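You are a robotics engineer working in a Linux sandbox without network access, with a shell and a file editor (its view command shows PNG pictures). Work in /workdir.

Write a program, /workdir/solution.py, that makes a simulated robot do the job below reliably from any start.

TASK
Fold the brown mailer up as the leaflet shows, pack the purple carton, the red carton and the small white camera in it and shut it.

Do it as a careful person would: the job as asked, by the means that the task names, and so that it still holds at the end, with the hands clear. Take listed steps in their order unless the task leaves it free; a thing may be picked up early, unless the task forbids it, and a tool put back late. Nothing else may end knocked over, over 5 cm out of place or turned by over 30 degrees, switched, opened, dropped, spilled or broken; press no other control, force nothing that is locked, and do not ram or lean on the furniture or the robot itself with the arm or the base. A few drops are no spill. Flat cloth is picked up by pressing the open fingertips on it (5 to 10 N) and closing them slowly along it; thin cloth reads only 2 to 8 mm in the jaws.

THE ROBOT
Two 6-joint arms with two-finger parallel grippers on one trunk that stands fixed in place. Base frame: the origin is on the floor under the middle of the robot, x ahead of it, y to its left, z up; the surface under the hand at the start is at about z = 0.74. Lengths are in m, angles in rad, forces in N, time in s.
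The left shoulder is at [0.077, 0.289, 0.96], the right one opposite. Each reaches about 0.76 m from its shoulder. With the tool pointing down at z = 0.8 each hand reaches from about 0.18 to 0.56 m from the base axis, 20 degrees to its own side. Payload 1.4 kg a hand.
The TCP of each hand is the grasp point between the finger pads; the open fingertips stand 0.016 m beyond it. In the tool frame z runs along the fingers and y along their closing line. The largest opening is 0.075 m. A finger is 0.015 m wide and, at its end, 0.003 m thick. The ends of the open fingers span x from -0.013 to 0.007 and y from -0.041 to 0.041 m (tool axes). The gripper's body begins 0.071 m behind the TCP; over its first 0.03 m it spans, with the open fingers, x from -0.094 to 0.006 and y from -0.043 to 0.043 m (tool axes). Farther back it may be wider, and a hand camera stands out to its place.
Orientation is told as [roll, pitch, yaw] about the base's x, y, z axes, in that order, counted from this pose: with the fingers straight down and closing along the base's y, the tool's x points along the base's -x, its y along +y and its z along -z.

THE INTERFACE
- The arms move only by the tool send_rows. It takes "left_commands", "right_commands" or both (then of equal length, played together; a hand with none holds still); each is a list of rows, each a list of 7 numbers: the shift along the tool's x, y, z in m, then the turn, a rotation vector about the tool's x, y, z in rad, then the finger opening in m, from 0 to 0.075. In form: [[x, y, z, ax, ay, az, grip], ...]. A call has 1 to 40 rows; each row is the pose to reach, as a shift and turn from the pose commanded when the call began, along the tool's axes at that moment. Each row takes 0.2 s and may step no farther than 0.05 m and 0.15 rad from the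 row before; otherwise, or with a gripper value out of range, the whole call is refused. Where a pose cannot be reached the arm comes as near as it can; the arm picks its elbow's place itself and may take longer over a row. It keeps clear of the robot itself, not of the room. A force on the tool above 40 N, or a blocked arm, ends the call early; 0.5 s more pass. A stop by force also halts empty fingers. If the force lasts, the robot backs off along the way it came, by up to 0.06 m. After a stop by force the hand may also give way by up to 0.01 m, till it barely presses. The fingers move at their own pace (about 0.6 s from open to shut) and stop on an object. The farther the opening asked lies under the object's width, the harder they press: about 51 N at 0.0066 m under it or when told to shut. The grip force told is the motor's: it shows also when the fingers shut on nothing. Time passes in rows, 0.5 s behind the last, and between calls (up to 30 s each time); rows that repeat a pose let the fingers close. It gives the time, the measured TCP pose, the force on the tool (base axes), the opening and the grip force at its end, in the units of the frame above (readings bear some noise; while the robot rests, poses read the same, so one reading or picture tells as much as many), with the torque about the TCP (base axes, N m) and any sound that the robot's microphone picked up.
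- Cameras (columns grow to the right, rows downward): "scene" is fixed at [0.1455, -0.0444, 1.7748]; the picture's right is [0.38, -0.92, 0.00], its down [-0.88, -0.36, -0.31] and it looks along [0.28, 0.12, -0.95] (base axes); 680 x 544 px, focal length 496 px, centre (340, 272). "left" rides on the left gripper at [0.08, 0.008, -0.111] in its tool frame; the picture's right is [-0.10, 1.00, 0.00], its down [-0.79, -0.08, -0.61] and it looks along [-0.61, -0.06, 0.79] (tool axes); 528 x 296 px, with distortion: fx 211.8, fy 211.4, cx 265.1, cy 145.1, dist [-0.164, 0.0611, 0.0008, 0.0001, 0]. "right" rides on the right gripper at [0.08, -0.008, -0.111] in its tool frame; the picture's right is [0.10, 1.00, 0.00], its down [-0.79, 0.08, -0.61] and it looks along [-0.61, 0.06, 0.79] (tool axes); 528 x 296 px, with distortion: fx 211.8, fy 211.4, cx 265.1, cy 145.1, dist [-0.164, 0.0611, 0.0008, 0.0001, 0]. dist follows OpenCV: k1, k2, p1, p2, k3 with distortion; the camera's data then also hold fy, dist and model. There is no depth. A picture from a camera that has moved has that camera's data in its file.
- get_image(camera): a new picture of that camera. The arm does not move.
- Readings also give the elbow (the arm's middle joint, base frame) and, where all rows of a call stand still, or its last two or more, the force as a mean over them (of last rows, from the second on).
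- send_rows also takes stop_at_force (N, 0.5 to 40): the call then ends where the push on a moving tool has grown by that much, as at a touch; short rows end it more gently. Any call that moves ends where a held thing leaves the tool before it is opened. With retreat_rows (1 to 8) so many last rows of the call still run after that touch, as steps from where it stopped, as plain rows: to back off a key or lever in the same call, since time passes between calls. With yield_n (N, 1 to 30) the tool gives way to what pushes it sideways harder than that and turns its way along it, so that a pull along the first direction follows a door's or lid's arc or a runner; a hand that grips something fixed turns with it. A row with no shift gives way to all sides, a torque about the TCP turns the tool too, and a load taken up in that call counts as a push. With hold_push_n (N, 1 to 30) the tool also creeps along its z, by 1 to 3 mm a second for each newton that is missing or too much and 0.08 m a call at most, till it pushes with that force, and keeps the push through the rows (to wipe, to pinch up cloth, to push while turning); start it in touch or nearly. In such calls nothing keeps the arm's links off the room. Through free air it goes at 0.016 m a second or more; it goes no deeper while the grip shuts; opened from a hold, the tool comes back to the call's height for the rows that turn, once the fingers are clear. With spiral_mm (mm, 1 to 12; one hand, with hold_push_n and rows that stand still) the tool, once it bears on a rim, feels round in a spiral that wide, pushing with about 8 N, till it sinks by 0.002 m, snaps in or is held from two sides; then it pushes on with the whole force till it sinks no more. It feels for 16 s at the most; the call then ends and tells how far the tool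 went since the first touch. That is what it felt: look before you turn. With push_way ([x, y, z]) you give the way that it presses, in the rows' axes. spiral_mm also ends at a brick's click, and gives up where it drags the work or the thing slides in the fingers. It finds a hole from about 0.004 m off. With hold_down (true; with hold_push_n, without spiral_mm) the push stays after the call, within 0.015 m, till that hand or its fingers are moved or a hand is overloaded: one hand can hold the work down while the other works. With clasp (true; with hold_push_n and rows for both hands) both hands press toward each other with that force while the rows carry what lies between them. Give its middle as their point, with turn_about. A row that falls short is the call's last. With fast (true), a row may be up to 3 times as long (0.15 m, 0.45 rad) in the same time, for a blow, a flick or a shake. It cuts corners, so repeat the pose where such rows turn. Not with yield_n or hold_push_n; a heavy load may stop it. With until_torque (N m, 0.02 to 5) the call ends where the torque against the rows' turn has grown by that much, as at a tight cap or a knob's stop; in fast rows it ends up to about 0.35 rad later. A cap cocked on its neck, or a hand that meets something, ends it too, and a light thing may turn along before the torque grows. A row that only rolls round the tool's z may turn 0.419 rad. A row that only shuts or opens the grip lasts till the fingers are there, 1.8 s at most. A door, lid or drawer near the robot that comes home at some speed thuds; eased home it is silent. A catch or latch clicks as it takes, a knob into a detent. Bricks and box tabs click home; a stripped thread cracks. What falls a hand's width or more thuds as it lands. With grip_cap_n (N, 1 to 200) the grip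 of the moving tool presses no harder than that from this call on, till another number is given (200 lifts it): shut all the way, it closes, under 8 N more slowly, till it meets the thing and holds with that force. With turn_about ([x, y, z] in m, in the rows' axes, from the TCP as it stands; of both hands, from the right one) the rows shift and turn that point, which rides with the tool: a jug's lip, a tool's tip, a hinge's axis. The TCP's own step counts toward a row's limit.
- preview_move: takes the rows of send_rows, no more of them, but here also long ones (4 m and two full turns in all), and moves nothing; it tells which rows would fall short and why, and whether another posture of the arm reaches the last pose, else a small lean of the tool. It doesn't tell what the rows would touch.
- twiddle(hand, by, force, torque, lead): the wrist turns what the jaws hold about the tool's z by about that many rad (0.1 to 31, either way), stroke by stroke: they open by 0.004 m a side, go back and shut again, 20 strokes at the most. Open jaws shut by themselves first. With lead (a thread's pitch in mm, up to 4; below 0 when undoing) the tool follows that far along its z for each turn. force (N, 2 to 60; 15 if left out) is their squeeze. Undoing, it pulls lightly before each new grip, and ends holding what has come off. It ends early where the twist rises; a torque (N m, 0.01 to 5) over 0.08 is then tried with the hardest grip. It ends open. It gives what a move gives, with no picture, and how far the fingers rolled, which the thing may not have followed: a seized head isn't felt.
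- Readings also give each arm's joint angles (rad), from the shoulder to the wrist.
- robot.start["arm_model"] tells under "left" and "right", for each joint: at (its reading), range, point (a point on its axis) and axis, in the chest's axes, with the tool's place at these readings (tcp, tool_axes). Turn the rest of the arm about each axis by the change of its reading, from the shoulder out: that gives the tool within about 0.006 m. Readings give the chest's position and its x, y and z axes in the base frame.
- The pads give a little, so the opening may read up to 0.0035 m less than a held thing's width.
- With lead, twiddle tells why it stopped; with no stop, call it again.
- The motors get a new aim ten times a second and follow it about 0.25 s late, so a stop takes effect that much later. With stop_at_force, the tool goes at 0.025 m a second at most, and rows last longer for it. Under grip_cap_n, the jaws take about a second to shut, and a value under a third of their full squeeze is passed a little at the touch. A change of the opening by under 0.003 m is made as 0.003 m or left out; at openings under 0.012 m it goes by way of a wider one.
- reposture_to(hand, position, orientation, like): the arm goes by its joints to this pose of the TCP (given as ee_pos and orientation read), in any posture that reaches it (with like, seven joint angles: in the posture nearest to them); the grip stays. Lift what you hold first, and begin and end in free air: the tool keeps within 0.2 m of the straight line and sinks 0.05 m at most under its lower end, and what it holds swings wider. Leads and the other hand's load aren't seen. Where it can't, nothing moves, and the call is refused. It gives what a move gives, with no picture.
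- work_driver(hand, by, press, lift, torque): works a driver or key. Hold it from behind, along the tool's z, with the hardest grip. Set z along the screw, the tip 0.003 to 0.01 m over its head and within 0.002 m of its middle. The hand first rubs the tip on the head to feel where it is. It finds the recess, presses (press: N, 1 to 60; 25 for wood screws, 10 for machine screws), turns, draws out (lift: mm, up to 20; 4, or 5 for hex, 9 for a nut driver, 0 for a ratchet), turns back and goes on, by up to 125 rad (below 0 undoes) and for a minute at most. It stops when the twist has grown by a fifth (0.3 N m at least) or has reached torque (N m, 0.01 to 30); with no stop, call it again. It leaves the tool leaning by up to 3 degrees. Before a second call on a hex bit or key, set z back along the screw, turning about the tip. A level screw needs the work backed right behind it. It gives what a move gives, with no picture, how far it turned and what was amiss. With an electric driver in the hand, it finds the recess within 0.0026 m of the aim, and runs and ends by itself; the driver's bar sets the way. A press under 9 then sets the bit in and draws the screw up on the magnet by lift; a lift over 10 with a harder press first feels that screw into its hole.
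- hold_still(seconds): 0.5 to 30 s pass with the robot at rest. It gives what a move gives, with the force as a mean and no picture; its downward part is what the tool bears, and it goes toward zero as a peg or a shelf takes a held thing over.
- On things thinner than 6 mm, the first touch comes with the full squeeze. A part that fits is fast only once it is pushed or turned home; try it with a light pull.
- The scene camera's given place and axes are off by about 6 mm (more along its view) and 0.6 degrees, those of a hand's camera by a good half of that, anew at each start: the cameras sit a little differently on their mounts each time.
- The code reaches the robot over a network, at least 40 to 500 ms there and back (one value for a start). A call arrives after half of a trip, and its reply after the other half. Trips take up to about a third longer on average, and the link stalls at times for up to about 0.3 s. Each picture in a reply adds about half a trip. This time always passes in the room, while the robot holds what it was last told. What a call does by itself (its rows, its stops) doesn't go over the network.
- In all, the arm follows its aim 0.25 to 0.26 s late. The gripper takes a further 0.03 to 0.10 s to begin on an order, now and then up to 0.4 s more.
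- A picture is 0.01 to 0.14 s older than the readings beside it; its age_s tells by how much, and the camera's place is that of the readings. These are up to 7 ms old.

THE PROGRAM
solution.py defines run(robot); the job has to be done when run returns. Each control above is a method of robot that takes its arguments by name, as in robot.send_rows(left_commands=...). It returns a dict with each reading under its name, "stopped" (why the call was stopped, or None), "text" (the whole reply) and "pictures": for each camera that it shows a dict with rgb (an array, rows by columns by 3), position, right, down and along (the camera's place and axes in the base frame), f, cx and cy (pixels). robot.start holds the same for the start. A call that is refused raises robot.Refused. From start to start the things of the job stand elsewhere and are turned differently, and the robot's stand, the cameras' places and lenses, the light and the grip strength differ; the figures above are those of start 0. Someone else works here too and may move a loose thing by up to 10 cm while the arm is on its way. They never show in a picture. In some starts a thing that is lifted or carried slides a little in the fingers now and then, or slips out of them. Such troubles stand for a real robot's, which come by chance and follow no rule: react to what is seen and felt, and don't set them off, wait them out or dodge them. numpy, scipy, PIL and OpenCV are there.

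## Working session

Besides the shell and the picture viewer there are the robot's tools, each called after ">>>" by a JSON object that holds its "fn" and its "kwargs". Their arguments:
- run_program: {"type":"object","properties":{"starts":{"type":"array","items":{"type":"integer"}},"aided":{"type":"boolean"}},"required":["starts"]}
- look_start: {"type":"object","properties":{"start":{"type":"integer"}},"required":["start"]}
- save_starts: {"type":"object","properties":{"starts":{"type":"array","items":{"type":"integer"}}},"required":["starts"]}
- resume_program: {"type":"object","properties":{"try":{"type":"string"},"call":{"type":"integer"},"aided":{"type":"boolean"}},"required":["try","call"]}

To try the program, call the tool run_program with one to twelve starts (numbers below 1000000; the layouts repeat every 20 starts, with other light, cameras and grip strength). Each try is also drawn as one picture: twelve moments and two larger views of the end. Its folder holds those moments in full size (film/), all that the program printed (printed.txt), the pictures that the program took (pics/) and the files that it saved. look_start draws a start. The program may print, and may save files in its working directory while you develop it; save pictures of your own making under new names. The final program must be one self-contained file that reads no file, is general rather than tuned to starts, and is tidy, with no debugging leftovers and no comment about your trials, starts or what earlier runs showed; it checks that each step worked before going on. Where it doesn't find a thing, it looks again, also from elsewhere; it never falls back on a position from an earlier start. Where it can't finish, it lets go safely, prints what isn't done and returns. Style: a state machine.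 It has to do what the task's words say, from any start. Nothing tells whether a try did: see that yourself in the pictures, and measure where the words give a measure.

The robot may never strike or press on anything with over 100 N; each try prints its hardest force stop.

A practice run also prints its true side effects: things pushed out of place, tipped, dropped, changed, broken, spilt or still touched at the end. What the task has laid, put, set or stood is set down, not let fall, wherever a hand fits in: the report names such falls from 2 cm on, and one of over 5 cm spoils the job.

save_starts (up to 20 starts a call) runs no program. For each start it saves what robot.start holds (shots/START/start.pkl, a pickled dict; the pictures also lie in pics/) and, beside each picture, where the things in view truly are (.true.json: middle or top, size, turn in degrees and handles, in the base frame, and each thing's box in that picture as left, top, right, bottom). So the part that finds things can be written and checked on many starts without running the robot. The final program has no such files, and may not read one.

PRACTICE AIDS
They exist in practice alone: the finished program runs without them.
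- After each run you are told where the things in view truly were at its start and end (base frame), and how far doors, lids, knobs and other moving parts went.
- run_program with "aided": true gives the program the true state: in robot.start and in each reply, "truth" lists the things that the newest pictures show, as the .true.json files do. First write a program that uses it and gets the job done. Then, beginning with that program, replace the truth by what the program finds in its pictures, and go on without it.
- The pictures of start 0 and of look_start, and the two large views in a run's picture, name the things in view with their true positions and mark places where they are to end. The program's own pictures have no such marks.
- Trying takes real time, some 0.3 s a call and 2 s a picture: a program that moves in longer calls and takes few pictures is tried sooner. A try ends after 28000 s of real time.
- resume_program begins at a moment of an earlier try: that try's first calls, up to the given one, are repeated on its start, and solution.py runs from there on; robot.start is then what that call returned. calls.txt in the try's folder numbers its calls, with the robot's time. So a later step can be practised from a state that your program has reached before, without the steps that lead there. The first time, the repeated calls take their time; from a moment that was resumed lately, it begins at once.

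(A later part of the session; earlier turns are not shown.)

```bash
cd /workdir && wc -l src/*.py && cat src/f_steps.py
```

```text
   115 src/a_base.py
   210 src/b_arms.py
    57 src/c_model.py
   255 src/d_calib.py
   137 src/d_fit.py
    62 src/d_things.py
   135 src/e_cell.py
   384 src/f_steps.py
   208 src/g_pack.py
   103 src/h_lid.py
   382 src/i_job.py
  2048 total


# ---------------------------------------------------------------- folding

GRIP, LIGHT = 12, 5
PRESS = 22      # N with which one hand holds the mailer down


def resistance(angle, length):
    """Torque in N mm that folds a crease of this length, in mm, to an angle."""
    return 1.4 * length * min(angle + 10, 0.44 * angle + 24) * DEG


def on_panel(name, point, **angles):
    """Where a point of the flat blank is once it is folded, in mm."""
    frames = panel_frames(np.eye(4), {key.replace("_", " "): angle for key, angle in angles.items()})
    return carry(frames[name], np.array([*point, CARD / 2]) * MM) / MM


def face(name, point, **angles):
    """A point on a panel's outer face in mm, and the direction that folds the panel further."""
    frame = panel_frames(np.eye(4), {key.replace("_", " "): angle for key, angle in {"back": 90, **angles}.items()})[name]
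    return carry(frame, np.array([*point, 0]) * MM) / MM, frame[:3, 2]


class Flap:
    """A flap that lies on the table, told for the left side; crease is the point of it next to the working finger."""

    def __init__(self, crease, outward, reach, length, aside):
        self.crease, self.outward = np.array([*crease, 0.0]), outward
        self.reach, self.length, self.aside = reach, length, aside
        self.finger = 1 if outward[1] else -1

    def along(self, angle):
        return self.outward * np.cos(angle * DEG) + UP * np.sin(angle * DEG)

    def onward(self, angle):
        return self.along(angle + 90)

    def spot(self, angle, radius, crease=None):
        """A point on the flap's outer face."""
        crease = self.crease + UP * CARD / 2 if crease is None else crease
        return crease + self.along(angle) * radius - self.onward(angle) * CARD / 2

    def tilt(self, lead, share=0):
        """The tool's angles with a pad facing the flap; lead tilts the fingertip towards the crease."""
        aside = np.interp(share, (0, 1), self.aside)
        return (aside, lead, 0) if self.finger > 0 else (lead, aside, -90)

    def contact(self, angle, radius, force, crease=None):
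        """Way point that bears on the flap: the pad under its edge at first, later the fingertip on its face."""
        share = min(1, angle / 100)
        lead = 10 + 18 * share
        under = self.spot(angle, self.reach, crease) - UP * min(16, 0.013 * self.reach * angle)
        tip = under + np.clip((angle - 45) / 40, 0, 1) * (self.spot(angle, radius, crease) - under)
        slope = min(90 - angle, lead + 22)
        push = self.along(180 - slope) * force / np.sin((slope + angle) * DEG)
        return Way(tip + 2 * UP, self.tilt(lead, min(1, 1.5 * share)), 60 - 38 * share, self.finger, push)


FRONT_WALL = Flap((-61.5, 55), -AHEAD, 70.5, 200, (12, 30))
BACK_EAR = Flap((90, 99.7), OUT, 56.3, 66, (20, 20))

# The inner fingertip's way while it rolls a side: u, v, z, ahead, lead, opening, inward and downward push.
# It starts close to the top crease, which would otherwise stay straight.
ROLL = np.array([
    (-10, 215, 75, 22, 33, 0, 0.5, -0.5), (-10, 193, 101, 22, 33, 0, 1, -0.3), (-10, 159, 113, 22, 36, 0, 1.3, 0),
    (-10, 125, 106, 22, 38, 12, 1.4, 0), (-10, 103, 92, 22, 38, 24, 2, 0), (-10, 96, 88.6, 22, 38, 24, 5, 2.5),
    (-10, 91, 85, 22, 38, 24, 6, 6), (-10, 86, 78.5, 22, 38, 24, 5, 9), (-8, 57, 77, 22, 16, 50, 2, 4),
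    (-4, 57, 60, 25, 14, 50, 1.5, 4), (2, 60, 44, 29, 10, 46, 1.5, 2), (14, 72, 32, 35, 5, 33, 1.5, 0.5), (29, 89.8, 27, 42, 1, 15, 1.5, 0)])


def on_side(force, lead=0.0, opening=10.5):
    """The jaws astride a rolled side wall, with the palm pressing on it."""
    return Way((30, 99.6, 22), (42, lead, 0), opening, 0, (0, 0, -force), twist=(0, -62 * force, 0))


# Where the holding hand stands: on the flat mailer, between the ears of its side, and clear of the rising back wall.
PIN_FLAT, PIN_EARS, PIN_WALLS = Way((0, 15, 4), (0, 45, 0)), Way((18, 47, 4), (0, 22, 0)), Way((0, 20, 4), (14, 32, -90))


class Folder(Cell):
    def pin(self, hand, way, force=PRESS):
        """Hold the mailer's bottom down with the closed fingers; only then does the other hand let go of it."""
        before = self.pinned
        if before and before.hand is hand:
            return
        self.go({hand: [Way((way.tip[0], way.tip[1] + 50, 118), (10, 20, 0.6 * way.angles[2])), way.up(56), way.up(10)]})
        self.go({hand: [way]}, 0.06)
        self.hold(hand, way._replace(push=-force * UP))
        if before:
            self.unpin(before)

    def hold(self, hand, way):
        """Make a hand the one that holds the mailer."""
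        self.pinned, self.worker = Pin(hand, way, self.box), self.other(hand)
        self.go({hand: [way]}, 0.06)

    def unpin(self, pinned):
        """Lift the fingers off the mailer's bottom, or off the ear that they hold."""
        hand, hold, frame = pinned
        eased = hold._replace(push=(0, 0, 0), opening=20 * (hand.width > MM))
        self.go({hand: [eased, eased.up(25), eased.up(70), Way((-10, 110, 122), (12, 17, 0.6 * hold.angles[2]))]}, frame=frame)

    def work(self, hand, points, speed, brace=0.55, rigid=False, **options):
        """Move one hand while the other, which holds the mailer, pushes back; with a rigid grip it also turns back."""
        holder, hold, frame = self.pinned
        counter = []
        for point in (Way(*point) for point in points):
            push = brace * np.multiply(point.push, (-1, 1, 0))
            twist = rigid * np.cross(np.multiply(point.tip, (1, -1, 1)) - hold.tip, push) * UP
            counter.append(hold._replace(push=hold.push + push, twist=hold.twist + twist))
        self.go({hand: points, holder: counter}, speed, {hand: self.box, holder: frame}, **options)

    def where(self, hand, finger=0):
        """Where a fingertip is on the mailer, told for the left side in mm."""
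        return carry(inverse(self.box) @ hand.pose, [0, hand.sign * finger * hand.width / 2, 0.016]) / MM * [1, hand.sign, 1]

    def towing(self):
        """Where both hands' fingertips stand to draw the mailer over the table."""
        return Way((np.clip(440 - self.box[0, 3] / MM, -30, 45), 138, 4), (0, 20, 0))

    def slide(self, target):
        """Draw the flat mailer over the table to a pose."""
        touch = self.towing()._replace(push=-10 * UP)
        self.go({hand: [self.towing().up(12)] for hand in self.both})
        self.go({hand: [self.towing(), touch] for hand in self.both}, 0.06)

        def fingertips():
            return np.array([carry(hand.pose, [0, 0, 0.016]) for hand in self.both])

        held = carry(inverse(self.box), fingertips())
        for _ in range(3):
            misses = carry(target, held) - fingertips()
            if np.linalg.norm(misses[:, :2], axis=1).max() < 0.004:
                break
            drags = [4.6 * miss / max(np.linalg.norm(miss), 0.008) @ target[:3, :3] * (1, hand.sign, 0)
                     for hand, miss in zip(self.both, misses)]
            for frame in (self.box, target):
                self.go({hand: [touch._replace(push=touch.push + drag)] for hand, drag in zip(self.both, drags)}, 0.08, frame)
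            (left, right), (from_left, from_right) = fingertips(), held
            yaw = np.arctan2(*(left - right)[1::-1]) - np.arctan2(*(from_left - from_right)[1::-1])
            self.box = on_table(*((left + right) / 2 - rot_z(yaw) @ held.mean(axis=0))[:2], yaw)
        eased = [Way(self.where(hand), touch.angles) for hand in self.both]
        self.go({hand: [way._replace(push=touch.push), way, way.up(60)] for hand, way in zip(self.both, eased)}, 0.12)

    def side_flap(self, hand, shift=0):
        """The inner wall of a flat side. The hand stands between the robot's shelf and what is beside the lid, and leans back from that."""
        x = carry(self.box, (0, 0.255 * hand.sign, 0))[0] / MM
        return Flap((max(min(366 - x, 25) + shift, -10), 181.5), OUT, 68.5, 116, (24, 24))

    def flick(self, hand, flap):
        """Slide a pad over the table up to a small flat flap, and raise that by the friction on its edge."""
        edge = flap.spot(0, flap.reach) + 2.5 * UP
        landing = Way(edge + 9 * flap.outward, flap.tilt(7), 50, flap.finger)
        self.go({hand: [landing.up(40), landing.up(10)]})
        self.work(hand, [landing, landing._replace(push=-3 * UP)], 0.06)
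        self.work(hand, [landing._replace(tip=edge, push=-3 * UP - 5 * flap.outward)], 0.03)
        self.work(hand, [landing._replace(tip=flap.spot(34, flap.reach) + 2 * UP, push=-4 * flap.along(24))], 0.2)
        self.go({hand: [landing.up(36)]})

    def prise(self, hand, flap):
        """Raise a flat flap: one finger stands at its crease, the other grips its edge and is rocked up. Returns whether it did."""
        span, shut = 75, 50
        pivot = flap.spot(0, flap.reach + 7 - span) + (CARD + 1.5) * UP

        def rocked(lead, press=0, grip=None):
            push = -press * (UP + (0.23 * flap.outward if grip else 0))
            return Way(pivot, flap.tilt(lead), span if grip is None else span - 6, -flap.finger, push, grip)

        outside = Way(flap.spot(0, flap.reach + 7) + 2 * UP, flap.tilt(7), span, flap.finger)
        self.go({hand: [outside.up(40), outside.up(10)]})
        self.go({hand: [outside, outside._replace(push=-12 * UP)]}, 0.06)
        table = self.where(hand, flap.finger)[2]
        self.go({hand: [outside.up(4), rocked(-3).up(3), rocked(-3), rocked(-3, 18)]}, 0.06)
        touch = (self.where(hand, -flap.finger)[2] - table) / span / DEG + 0.8
        held, squeeze = 0, 13
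        for _ in range(5):
            self.go({hand: [rocked(touch, PRESS)]}, 0.03)
            self.go({hand: [rocked(touch, PRESS)._replace(grip=shut), rocked(touch - 1, PRESS, shut)._replace(opening=span)]}, grip_cap_n=squeeze)
            width = hand.width / MM
            if width < shut + 3:
                if (self.where(hand, -flap.finger) - pivot) @ flap.outward > 9:     # the standing finger has slid
                    touch, squeeze = touch - 0.5, max(squeeze - 2, 9)
                else:                                                               # the other has passed over the edge
                    touch += 1.2
                self.go({hand: [rocked(-6)._replace(grip=shut).up(3), rocked(-6).up(5), rocked(-3), rocked(-3, PRESS)]})
                continue
            rock = -22 - 7 * held
            self.go({hand: [rocked(rock, PRESS, shut)]})
            if hand.width / MM > shut + 3:
                held += 1
            else:
                touch += 0.5
            if held == 2:
                break
            pivot = pivot - flap.outward * np.clip(flap.reach - 1.5 - width, -2, 4)
            self.go({hand: [rocked(rock, 0, shut).up(1), rocked(rock).up(5), rocked(-8).up(6), rocked(-4).up(3)]})
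            self.go({hand: [rocked(-3), rocked(-3, PRESS)]}, 0.06)
        self.go({hand: [rocked(-29, 0, shut).up(1), rocked(-29).up(6), rocked(-20).up(16), rocked(0).up(45)]})
        return held > 0

    def get_under(self, hand, flap):
        outside = Way(flap.spot(0, flap.reach + 9), flap.tilt(9), 60, flap.finger)
        self.go({hand: [outside.up(45), outside.up(12)]})
        self.go({hand: [outside.up(2)]}, 0.04)

    def drive(self, hand, way, steps, speed=0.08, **options):
        """Follow way(step, extra force), which gives a way point and its direction; the extra force makes up for lag."""
        extra = 0
        for first in range(0, len(steps), 2):
            points, directions = zip(*(way(step, extra) for step in steps[first:first + 2]))
            self.work(hand, points, speed, **options)
            lag = (points[-1].tip - self.where(hand, points[-1].finger)) @ directions[-1]
            extra = np.clip(extra + 0.15 * np.clip(lag, -10, 15), -2, 5)
        return lag

    def turn_over(self, hand, flap, last, force):
        """Fold a raised flap over to an angle, from which it springs back to about a right angle."""
        radius = flap.reach - 14

        def way(angle, extra):
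            return flap.contact(angle, radius, resistance(angle, flap.length) / (radius + 4) + extra), flap.onward(angle)

        self.get_under(hand, flap)
        self.drive(hand, way, np.linspace(12, last, round(last / 28) * 2))
        self.work(hand, [flap.contact(last, radius, force)], 0.08, rest=12)
        clear = flap.contact(70, radius, 0)
        self.work(hand, [flap.contact(angle, radius, 0) for angle in np.linspace(last, 70, 5)[1:]]
                  + [clear._replace(tip=clear.tip + 8 * flap.outward + 40 * UP)], 0.14)

    def fold_front_ear(self, hand, last):
        """Pinch a front ear from above and turn it right round, so that it springs back to about a right angle."""
        first, wall = self.angles.get(hand.side + " front ear", 0), self.angles["front"]

        def hold(angle, opening, wall):
            return Way(on_panel("left front ear", (-110, 139), front=wall, left_front_ear=angle), (6, 0, min(most, 90 - angle)), opening)

        for most in (64, 58, 52, 46, 40):
            if all(self.reaches(hand, hold(first, 0, wall).up(height)) for height in (0, 60)):
                break
        astride = hold(first, 36 + (64 - most) / 2, wall)
        self.go({hand: [astride.up(60), astride.up(10)]})
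        self.settle(hand, astride)
        gripped = max(first, 84 - most)
        self.pinch(hand, hold(gripped, 0, wall + 3), 20)
        self.work(hand, [hold(angle, 0, 85) for angle in np.linspace(gripped, last, 8)[1:]], 0.2, rest=10)
        self.work(hand, [hold(angle, 0, 85) for angle in (130, 100)] + [hold(88, 24, 85), hold(88, 24, 85).up(55)], 0.2)

    def raise_back_wall(self, hand):
        """Pull the back wall up by its ear, and stay there to hold it. The ear ends turned out, clear of the front one."""
        first = min(self.angles.get("back", 0), 78)

        def hold(angle, extra=0.0, opening=0):
            splay = np.interp(angle, (86, 96, 97), (0, 5, 15))
            point = on_panel("left back ear", (114, 143), back=angle, left_back_ear=90 - splay)
            onward = np.cross(point - (61.5, point[1], CARD / 2), OUT)
            force = (resistance(angle, 200) + 100) / np.linalg.norm(onward) * (angle > first) + extra
            slip = np.clip(angle - 45, 0, 50) / 50 * np.array([4, 0, -8])      # the ear pivots above the fingertips
            ahead = np.interp(angle, (0, 90), (12, 34))
            angles = (ahead * np.cos(splay * DEG), ahead * np.sin(splay * DEG), -splay)
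            return Way(point + slip, angles, opening, 0, force * unit(onward)), unit(onward)

        astride = hold(first, 0, 36)[0]
        self.go({hand: [astride.up(70), astride.up(14)]})
        self.settle(hand, astride.up(-1))
        self.pinch(hand, astride._replace(opening=0).up(-1), GRIP)
        self.drive(hand, hold, [angle for angle in (8, 20, 35, 50, 65, 78, 86, 92) if angle > first])
        for extra in range(5):
            self.work(hand, [hold(96, extra)[0]], 0.08, rest=1)
            if self.where(hand)[0] < 12:
                break
        if self.where(hand)[0] > 22 or hand.width < MM:
            raise Trouble("the back wall has not come up")
        held = hold(97)[0]._replace(push=(1, 0, -12))
        self.work(hand, [held], 0.1, 0, rest=3)
        self.pinch(hand, held, 200)
        return held

    def clamp_ears(self, hand):
        """Pinch both ears of one side at once and draw them down, which sets the front wall upright.

        Jaws that stand askew kink the front ear, so that a light grip takes hold of that one.
        """

        def at(u, z, push=0, opening=0, skew=5):
            return Way((u, 99.7 - (70 - u) * np.tan(skew * DEG), z), (22, 0, skew), opening, 0, (0.3 * push, 0, -push))

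        across = at(-5, 26, opening=36)
        self.go({hand: [across.up(90), across.up(12)]})
        self.settle(hand, across)
        self.pinch(hand, across._replace(opening=0), LIGHT)
        for way in (at(-1, 19, 6), at(3, 12, 11), at(4, 9, 13)):
            self.work(hand, [way], 0.05, 0, rest=1)
        self.pinch(hand, way, 200)
        return at(2, 9, skew=3)._replace(push=(1.5, -1.5, -17))

    def leave_ear(self, pinned):
        """Let go of the back ear, and turn it in again on the way out."""
        hand = pinned.hand
        here = Way(self.where(hand), pinned.way.angles, 16)
        self.go({hand: [here, here._replace(tip=(24, 108, 54))]}, 0.1)
        self.go({hand: [((26, 82, 52), (30, 0, 10), 16, 0, (0, -1, 0))] * 2 + [((26, 96, 56), (30, 0, 0), 30), ((10, 98, 105), (30, 0, 0), 30)]}, 0.1)

    def push_ear_in(self, hand, ear):
        """Turn an ear that stands out over the side flap back in with a fingertip."""
        first = self.angles[f"{hand.side} {ear}"]
        u, ahead = (-110, 22) if ear == "front ear" else (110, 42)

        def way(angle, force=0):
            point, onward = face("left " + ear, (u, 139), front=90, **{"left " + ear: angle})
            return Way(point - 4 * onward, (ahead, 20, 0), push=force * onward)

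        self.go({hand: [way(first - 25).up(70), way(first - 25)]})
        self.work(hand, [way(angle, 2) for angle in np.linspace(first, 135, 5)], 0.08, rest=6)
        self.work(hand, [way(100), way(70), way(70).up(70)], 0.14)

    def lift_side(self, hand):
        """Raise a side flap by its edge till it stays up, and come round to its outer face."""
        flap = self.side_flap(hand)
        u = flap.crease[0]

        def lift(angle, extra):
            outer = np.interp(angle, (10, 25, 50, 105), (0, 6, 16, 60))
            crease = np.array([u, 103.5, CARD / 2]) + 71 * flap.along(outer) + 7 * flap.along(outer + (angle - outer) / 3)
            return flap.contact(angle, 60, 0.5 + angle / 100 + extra, crease), flap.onward(angle)

        self.get_under(hand, flap)
        self.drive(hand, lift, np.linspace(12, 105, 8))
        self.work(hand, [lift(angle, -1)[0] for angle in (80, 55)] + [((u, 245, z), (22, 15, 0), 45, 1) for z in (80, 112)], 0.14, grip_cap_n=200)
        self.work(hand, [((u, 243, 112), (22, 22, 0), opening) for opening in (20, 0)] + [((u, 240, 72), (22, 30, 0), 0)], 0.14)
        outer = hand.side + " outer"
        _, angles, _ = fit_mailer([Evidence(self.arms.look(hand.side))], self.box, self.angles, [outer], 0)
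        if angles[outer] < 12:
            raise Trouble(f"the {hand.side} side flap has not come up")

    def roll_side(self, hand):
        """Roll a raised side flap over the ears: the inner fingertip folds, the outer one backs the outer wall."""

        def way(step, extra=0.0):
            u, v, z, ahead, lead, opening, inward, down = (np.interp(step, range(len(ROLL)), column) for column in ROLL.T)
            push = -inward * OUT - down * UP
            return Way((u, v, z), (ahead, lead, 0), opening, -1, push + extra * unit(push)), unit(push)

        self.work(hand, [way(step)[0] for step in range(4)], 0.08)
        for higher in (0, 4, 8):
            self.work(hand, [way(step)[0].up(higher) for step in (4, 4.5, 5)], 0.05)
            if self.where(hand, -1)[1] < ROLL[5, 1] + 4:
                break
            self.work(hand, [way(3.5)[0]], 0.08)
        if self.drive(hand, way, np.arange(5.5, len(ROLL) - 0.9, 0.5), 0.05) > 15:
            raise Trouble(f"the {hand.side} side wall does not roll over")

    def lock_side(self, hand, force, lift):
        """Bring a rolled side's tabs over their slots with the jaws, and press them in with the palm. Returns whether they clicked.

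        A hand that holds the ears has to lift a little meanwhile, or the walls that it draws together jam the side.
        """
        holder, hold, frame = self.pinned
        eased = hold._replace(push=(0, 0, 0))

        def press(way, rest=0):
            holding = [eased, eased.up(lift)] if lift and any(way.push) else [hold]
            self.go({hand: [way], holder: holding}, 0.04, {hand: self.box, holder: frame}, rest=rest)

        lead = 1
        for clear in (10, 9.3, 10.7, 8.6, 11.4, 9.6, 10.3, 7.5) if lift else (9, 8, 10, 7, 10.7, 6, 9.5, 11.4):
            press(on_side(0, lead), 2)
            lead = np.clip((clear - hand.width / MM) / 0.45, -8, 4)     # tilting the jaws narrows the gap between them
            press(on_side(0, lead))
            press(on_side(force, lead), 8)
            if self.arms.clicks:
                press(on_side(0, 0, 14), 2)
                press(on_side(26, 0, 14), 10)
                return True
        press(on_side(0, lead))
        return False

    def let_go(self, pinned):
        """Open the jaws that hold a wall and draw them out upward."""
        hand = pinned.hand
        here = Way(self.where(hand), pinned.way.angles, 26)
        self.go({hand: [here._replace(opening=hand.width / MM, grip=0)]}, 0.1)
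        self.go({hand: [here, here._replace(tip=(0, 98, 105), angles=(24, 0, 0))]}, 0.12, grip_cap_n=200)
```

```bash
cd /workdir && cat src/i_job.py
```

```text
# ---------------------------------------------------------------- the job

FILLING_X = 0.405
SHUTTING = on_table(0.4, -0.005, 0)
ATTEMPTS = 8


class Recovery(NamedTuple):
    """What follows when a state has failed."""

    state: str              # the one to go on with
    panel: str = None       # whose angle has to be seen anew
    holding: bool = False   # whether the hand that holds the mailer stays


RECOVERIES = {
    **dict.fromkeys(("locate", "square", "survey", "hold_flat"), Recovery("locate")),
    "crease_side": Recovery("crease_side", holding=True),
    "front_wall": Recovery("front_wall", "front", True),
    "front_ear": Recovery("front_ear", "front ear", True),
    "make_room": Recovery("back_ear", holding=True),
    "back_ear": Recovery("back_ear", "back ear", True),
    "change_hands": Recovery("change_hands", holding=True),
    "hold_floor": Recovery("hold_floor", holding=True),
    "back_wall": Recovery("hold_floor", "back", True),
    "clamp": Recovery("hold_floor", "back"),
    **dict.fromkeys(("ears_in", "side_up", "side_over", "side_lock"), Recovery("ears_in", holding=True)),
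    "move_out": Recovery("wing"),
    "wing": Recovery("wing", "wing"),
    **dict.fromkeys(("pick", "place", "count_in"), Recovery("count_in")),
    "centre": Recovery("centre"),
    **dict.fromkeys(("shut", "inspect"), Recovery("inspect", "lid")),
}


class Job(Closer):
    """The states of the job. Each one acts, checks what came of it and returns the state that follows."""

    def __init__(self, robot):
        super().__init__(robot)
        self.bench = None                   # the pose in which the mailer is folded
        self.first = self.second = None     # the hands, in the order in which their sides are folded
        self.waiting = list(THINGS)
        self.attempt = 0                    # how often the present state has been tried before
        self.failed = None

    def angle(self, panel):
        """The angle at which a panel, of the working hand's side if there are two, was last seen."""
        return self.angles.get(self.full_name(panel), 0)

    def full_name(self, panel):
        return panel if panel in PANELS else f"{self.worker.side} {panel}"

    def check(self, panel, *also):
        """Look at the mailer with the working hand, and return the angle of a panel."""
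        self.see(self.worker, self.full_name(panel), also=also)
        return self.angle(panel)

    def locate(self):
        """find the flat mailer"""
        for hand in self.both:
            self.arms.anchor(hand)
        self.box = None
        self.go({hand: [OVERVIEWS[self.attempt % len(OVERVIEWS)]] for hand in self.both}, frame=ROOM)
        sightings = self.sight()
        if len(sightings) < 2:
            return self.locate
        self.box = calibrate(self.both, sightings, blank_in(sightings[0]))
        self.go({self.left: [((380, 60, 160), (22, 0, 0), 75)], self.right: [((380, 150, 160), (22, 0, 0), 75)]},
                frame=on_table(0, self.box[1, 3], 0))
        ahead = self.sight()
        if len(ahead) < 2 or max(apart(self.box, blank_in(sighting)) for sighting in ahead) > 25:
            return self.locate
        self.box = calibrate(self.both, sightings + ahead, self.box)
        for view, place, _ in sightings + ahead:
            view.place = self.box @ place
        left, right = (free_beside(view, self.box) for view, *_ in sightings)
        self.lane = self.box[1, 3] + np.clip((left - right) / 2 + 0.004, -0.025, 0.025)     # what stands on the right is the taller
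        self.bench = choose_place(ahead[0][0], self.box, self.lane)
        return self.square

    def square(self):
        """draw the flat mailer to where both hands can work on it"""
        self.go({hand: [self.towing().up(90)] for hand in self.both})
        sightings = self.sight()
        if not sightings:
            return self.locate
        before, self.box = self.box, blank_in(min(sightings, key=lambda sighting: np.trace(sighting[2])))
        if apart(before, self.box) > 35:
            return self.square
        if apart(self.box, self.bench) < 6 + 1.5 * self.attempt:
            return self.survey
        target = self.box @ nudge(1.15 * gap(self.box, self.bench))     # the fingertips creep over the card
        if abs(gap(self.box, self.bench)[5]) > 3 * DEG:     # the lid only goes ahead once it is lined up
            target[0, 3] = min(self.box[0, 3] + 0.02, self.bench[0, 3] - 0.04)
        self.slide(target)
        return self.square

    def survey(self):
        """calibrate the hands on the flat mailer"""
        sightings, frame = [], self.box
        for way in SURVEY:
            self.go({hand: [way] for hand in self.both}, frame=frame)
            sightings += self.sight()
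            if {view.hand for view, *_ in sightings} != set(self.both):
                return self.locate
            self.box = calibrate(self.both, sightings, self.box)
        agreeing = [sighting for sighting in sightings if apart(self.box, blank_in(sighting)) < 8]
        if len(agreeing) < 9:
            return self.survey
        self.box = calibrate(self.both, agreeing, self.box)
        if apart(self.box, self.bench) > 25:
            return self.square
        self.lane += self.box[1, 3] - frame[1, 3]
        return self.hold_flat

    def hold_flat(self):
        """hold the flat mailer down"""
        self.first, self.second = sorted(self.both, key=lambda hand: np.linalg.norm(
            carry(self.box, (0.114, 0.1 * hand.sign, 0)) - hand.chain.points[0]))     # the first reaches its back ear more easily
        self.pin(self.second, PIN_FLAT)
        if self.see(self.worker) < 15:
            return self.crease_side
        self.unpin(self.pinned)
        self.pinned = None
        return self.square

    def crease_side(self):
        """break in the crease of a side flap while there is room for it"""
        self.go({self.worker: [((-10, 245, 90), (24, 7, 0), 75, 1)]})
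        raised = self.prise(self.worker, self.side_flap(self.worker, 12))      # pressing needs room behind the hand
        self.angles[self.full_name("inner")] = 14 * raised
        self.see(self.worker)
        if not raised:
            return self.crease_side
        return self.front_wall if self.worker is self.first else self.front_ear

    def front_wall(self):
        """stand the front wall up"""
        turning = Way((-80, 120, 130), (15, 15, -50), 30)
        self.go({self.worker: [turning, ((-110, 105, 90), (4, 16, -90), 75, -1)]})
        if self.angle("front") > 8 or self.prise(self.worker, FRONT_WALL):
            self.turn_over(self.worker, FRONT_WALL, 138, 10)
        self.go({self.worker: [turning]})
        return self.front_ear if self.check("front", FROM_SIDE) > 70 else self.front_wall

    def front_ear(self):
        """fold a front ear in"""
        self.go({self.worker: [((-70, 145, 120), (6, 0, 0), 36)]})
        self.fold_front_ear(self.worker, min(168 + 5 * self.attempt, 178))
        return self.make_room if self.check("front ear") > 86 - self.attempt else self.front_ear

    def make_room(self):
        """push the things away from the edge of a back ear"""
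        hand = self.worker
        for thing in THINGS:
            place = self.find(hand, thing) if thing.side == hand.side else None
            if place is not None:
                rim = self.footprint(hand, thing, place)
                inner = rim[np.abs(rim[:, 0] - 95) < 30, 1].min(initial=999)
                if inner < 184 - 2 * self.attempt:
                    self.drag(hand, thing, place, self.on_mailer(hand, place) + (0, 191 - inner))
                    return self.make_room
        return self.back_ear

    def back_ear(self):
        """fold a back ear in"""
        self.go({self.worker: [((20, 160, 120), (15, 7, 0), 50, 1), ((80, 165, 90), (20, 7, 0), 50, 1)]})
        for _ in range(1 + self.attempt if self.angle("back ear") < 8 else 0):
            self.flick(self.worker, BACK_EAR)
        self.turn_over(self.worker, BACK_EAR, 170, 3.5)
        if self.check("back ear") < 86 - self.attempt:
            return self.back_ear
        return self.change_hands if self.worker is self.first else self.hold_floor

    def change_hands(self):
        """hold the mailer with the other hand"""
        self.pin(self.first, PIN_EARS)
        self.see(self.worker)
        return self.crease_side

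    def hold_floor(self):
        """hold the mailer clear of its back wall"""
        self.pin(self.second, PIN_WALLS, PRESS + 5)
        self.see(self.worker)
        return self.back_wall

    def back_wall(self):
        """stand the back wall up"""
        before = self.pinned
        self.go({self.first: [((95, 110, 110), (16, 0, 0), 36)]})
        self.hold(self.first, self.raise_back_wall(self.first))
        self.unpin(before)
        self.angles["lid"] = 0
        if self.check("back", FROM_SIDE) < 82:
            self.pinned = None
            raise Trouble("the back wall has slipped out of the fingers")
        return self.clamp

    def clamp(self):
        """set the front wall upright and hold both walls by their ears"""
        before = self.pinned
        self.hold(self.second, self.clamp_ears(self.second))
        self.leave_ear(before)
        self.see(self.worker, "front", "back", also=[FROM_SIDE])
        if min(self.angle("front"), self.angle("back")) < 84:
            raise Trouble("the front and back walls do not stay upright")
        return self.ears_in

    def ears_in(self):
        """turn in an ear that would keep a side flap down"""
        if self.angle("outer") > 80:
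            return self.move_out
        ears = ("front ear", "back ear")
        self.see(self.worker, *map(self.full_name, ears), also=[FROM_SIDE])
        ear = min(ears, key=self.angle)
        if self.angle(ear) > 87 - 2 * self.attempt:
            return self.side_up
        self.push_ear_in(self.worker, ear)
        return self.ears_in

    def side_up(self):
        """raise a side flap"""
        self.go({self.worker: [((-10, 160, 120), (24, 7, 0), 60, 1), ((-10, 245, 90), (24, 7, 0), 60, 1)]})
        self.lift_side(self.worker)
        return self.side_over

    def side_over(self):
        """roll a side wall over the ears"""
        self.arms.clicks = 0
        self.roll_side(self.worker)
        return self.side_lock

    def side_lock(self):
        """lock a side wall in its slots"""
        before, harder = self.pinned, self.attempt % 3
        if not self.lock_side(self.worker, 22 + 2 * harder, 8 + 3 * harder if self.worker is self.first else 0):
            if harder == 2:
                raise Trouble(f"the tabs of the {self.worker.side} side do not click in")
            return self.side_lock
        self.angles.update({self.full_name(panel): 90 for panel in ("outer", "top", "inner")})
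        self.hold(self.worker, on_side(17)._replace(grip=0))
        self.let_go(before)
        self.go({self.worker: [LOOK]})
        return self.ears_in

    def move_out(self):
        """move the folded mailer to where there is room to fill it"""
        pinned, self.pinned = self.pinned, None
        eased = pinned.way._replace(push=-2 * UP, twist=(0, 0, 0))
        self.go({pinned.hand: [eased]}, 0.06, pinned.frame)
        self.box = on_table(FILLING_X, np.clip(SHUTTING[1, 3], self.lane - 0.02, self.lane + 0.02), 0)
        self.go({pinned.hand: [eased]}, 0.05, rest=2)
        self.let_go(pinned)
        self.see(pinned.hand)
        return self.wing

    def wing(self):
        """fold a wing of the lid"""
        holder = self.other(self.worker)
        self.hold_wall(holder)
        self.see(self.worker)
        self.fold_wing(self.worker, min(170 + 3 * self.attempt, 176))
        self.leave_wall(holder)
        if self.check("wing", FROM_FRONT) < 85:
            return self.wing
        self.worker = holder
        return self.wing if self.angle("wing") < 85 else self.pick

    def pick(self):
        """pick up a thing that is to be packed"""
        thing = self.waiting[0]
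        self.worker = self.arms.hands[thing.side]
        self.go({hand: [BESIDE] for hand in self.both})
        return self.place if self.take(self.worker, thing) else self.pick

    def place(self):
        """lay a thing in the mailer"""
        thing, idle = self.waiting[0], self.other(self.worker)
        self.see(idle)
        self.go({idle: [BESIDE]})
        if not self.holds(self.worker, thing):
            raise Trouble(f"the {thing.name} has slipped out of the fingers")
        self.put_in(self.worker, thing)
        self.see(self.worker)
        return self.count_in

    def count_in(self):
        """see a thing lie in the mailer"""
        if self.lies_inside(self.worker, self.waiting[0]):
            self.waiting.pop(0)
        return self.pick if self.waiting else self.centre

    def centre(self):
        """bring the mailer to where both hands reach its lid"""
        if apart(self.box, SHUTTING) < 24 + 2 * self.attempt:
            return self.shut
        hand = self.left if self.box[1, 3] > 0 else self.right
        self.go({hand: [BESIDE] for hand in self.both})
        self.bring(hand, SHUTTING)
        self.see(hand)
        return self.centre

    def shut(self):
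        """shut the lid"""
        self.worker = self.left
        self.go({hand: [BESIDE] for hand in self.both})
        self.tuck_in(self.left, self.right)
        self.angles.update(lid=90, tuck=90)
        return self.inspect

    def inspect(self):
        """keep the lid shut"""
        self.go({hand: [LOOK] for hand in self.both})
        lid = self.check("lid", FROM_SIDE)
        if lid > max(88 - 2 * self.attempt, 84):
            return None
        if lid < 62:
            self.angles["tuck"] = 45
            return self.centre
        self.go({self.right: [self.on_lid(lid)[0].up(60), self.on_lid(lid, 0, 10)[0]]})
        self.press_lid(self.right, lid)
        return self.inspect

    def recover(self):
        """get the hands clear and see how the mailer stands"""
        recovery = RECOVERIES[self.failed.__name__]
        if recovery.holding and self.pinned:
            self.go({self.pinned.hand: [self.pinned.way]}, 0.06, self.pinned.frame)
            self.back_off(self.worker)
        else:
            self.release()
        if recovery.panel:
            self.check(recovery.panel, FROM_SIDE)
        elif recovery.state != "locate":
            self.see(self.worker)
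        return getattr(self, recovery.state)

    def release(self):
        """Set down what is carried, let go of the mailer and raise both hands."""
        if self.waiting:
            self.put_back(self.worker, self.waiting[0])
        self.pinned = None
        for hand in (self.worker, self.other(self.worker)):
            self.back_off(hand)

    def give_up(self, state):
        folded = all(self.angles.get(f"{side} {panel}", 0) > 80 for side in SIDES for panel in ("outer", "wing"))
        undone = ["fold the mailer up"] * (not folded) + [f"pack the {thing.name}" for thing in self.waiting] + ["shut the lid"]
        print(f"It has not been possible to {state.__doc__}. Not done: {', '.join(undone)}.")
        try:
            self.release()
        except Trouble as trouble:
            print(f"The hands are not clear: {trouble}.")

    def step(self, state):
        """Carry out one state and return the next."""
        try:
            return state()
        except (Trouble, np.linalg.LinAlgError, self.arms.robot.Refused) as trouble:
            print(f"While trying to {state.__doc__}: {trouble}.")
            if state != self.recover:
                self.failed = state
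            return self.recover

    def run(self, state):
        visits = Counter()
        while state:
            key = (state, self.worker, len(self.waiting))
            self.attempt = visits[key]
            visits[key] += 1
            if self.attempt == ATTEMPTS:
                return self.give_up(self.failed if state == self.recover else state)
            state = self.step(state)
        print("The mailer is folded up, packed and shut.")


def run(robot):
    job = Job(robot)
    job.run(job.locate)
```

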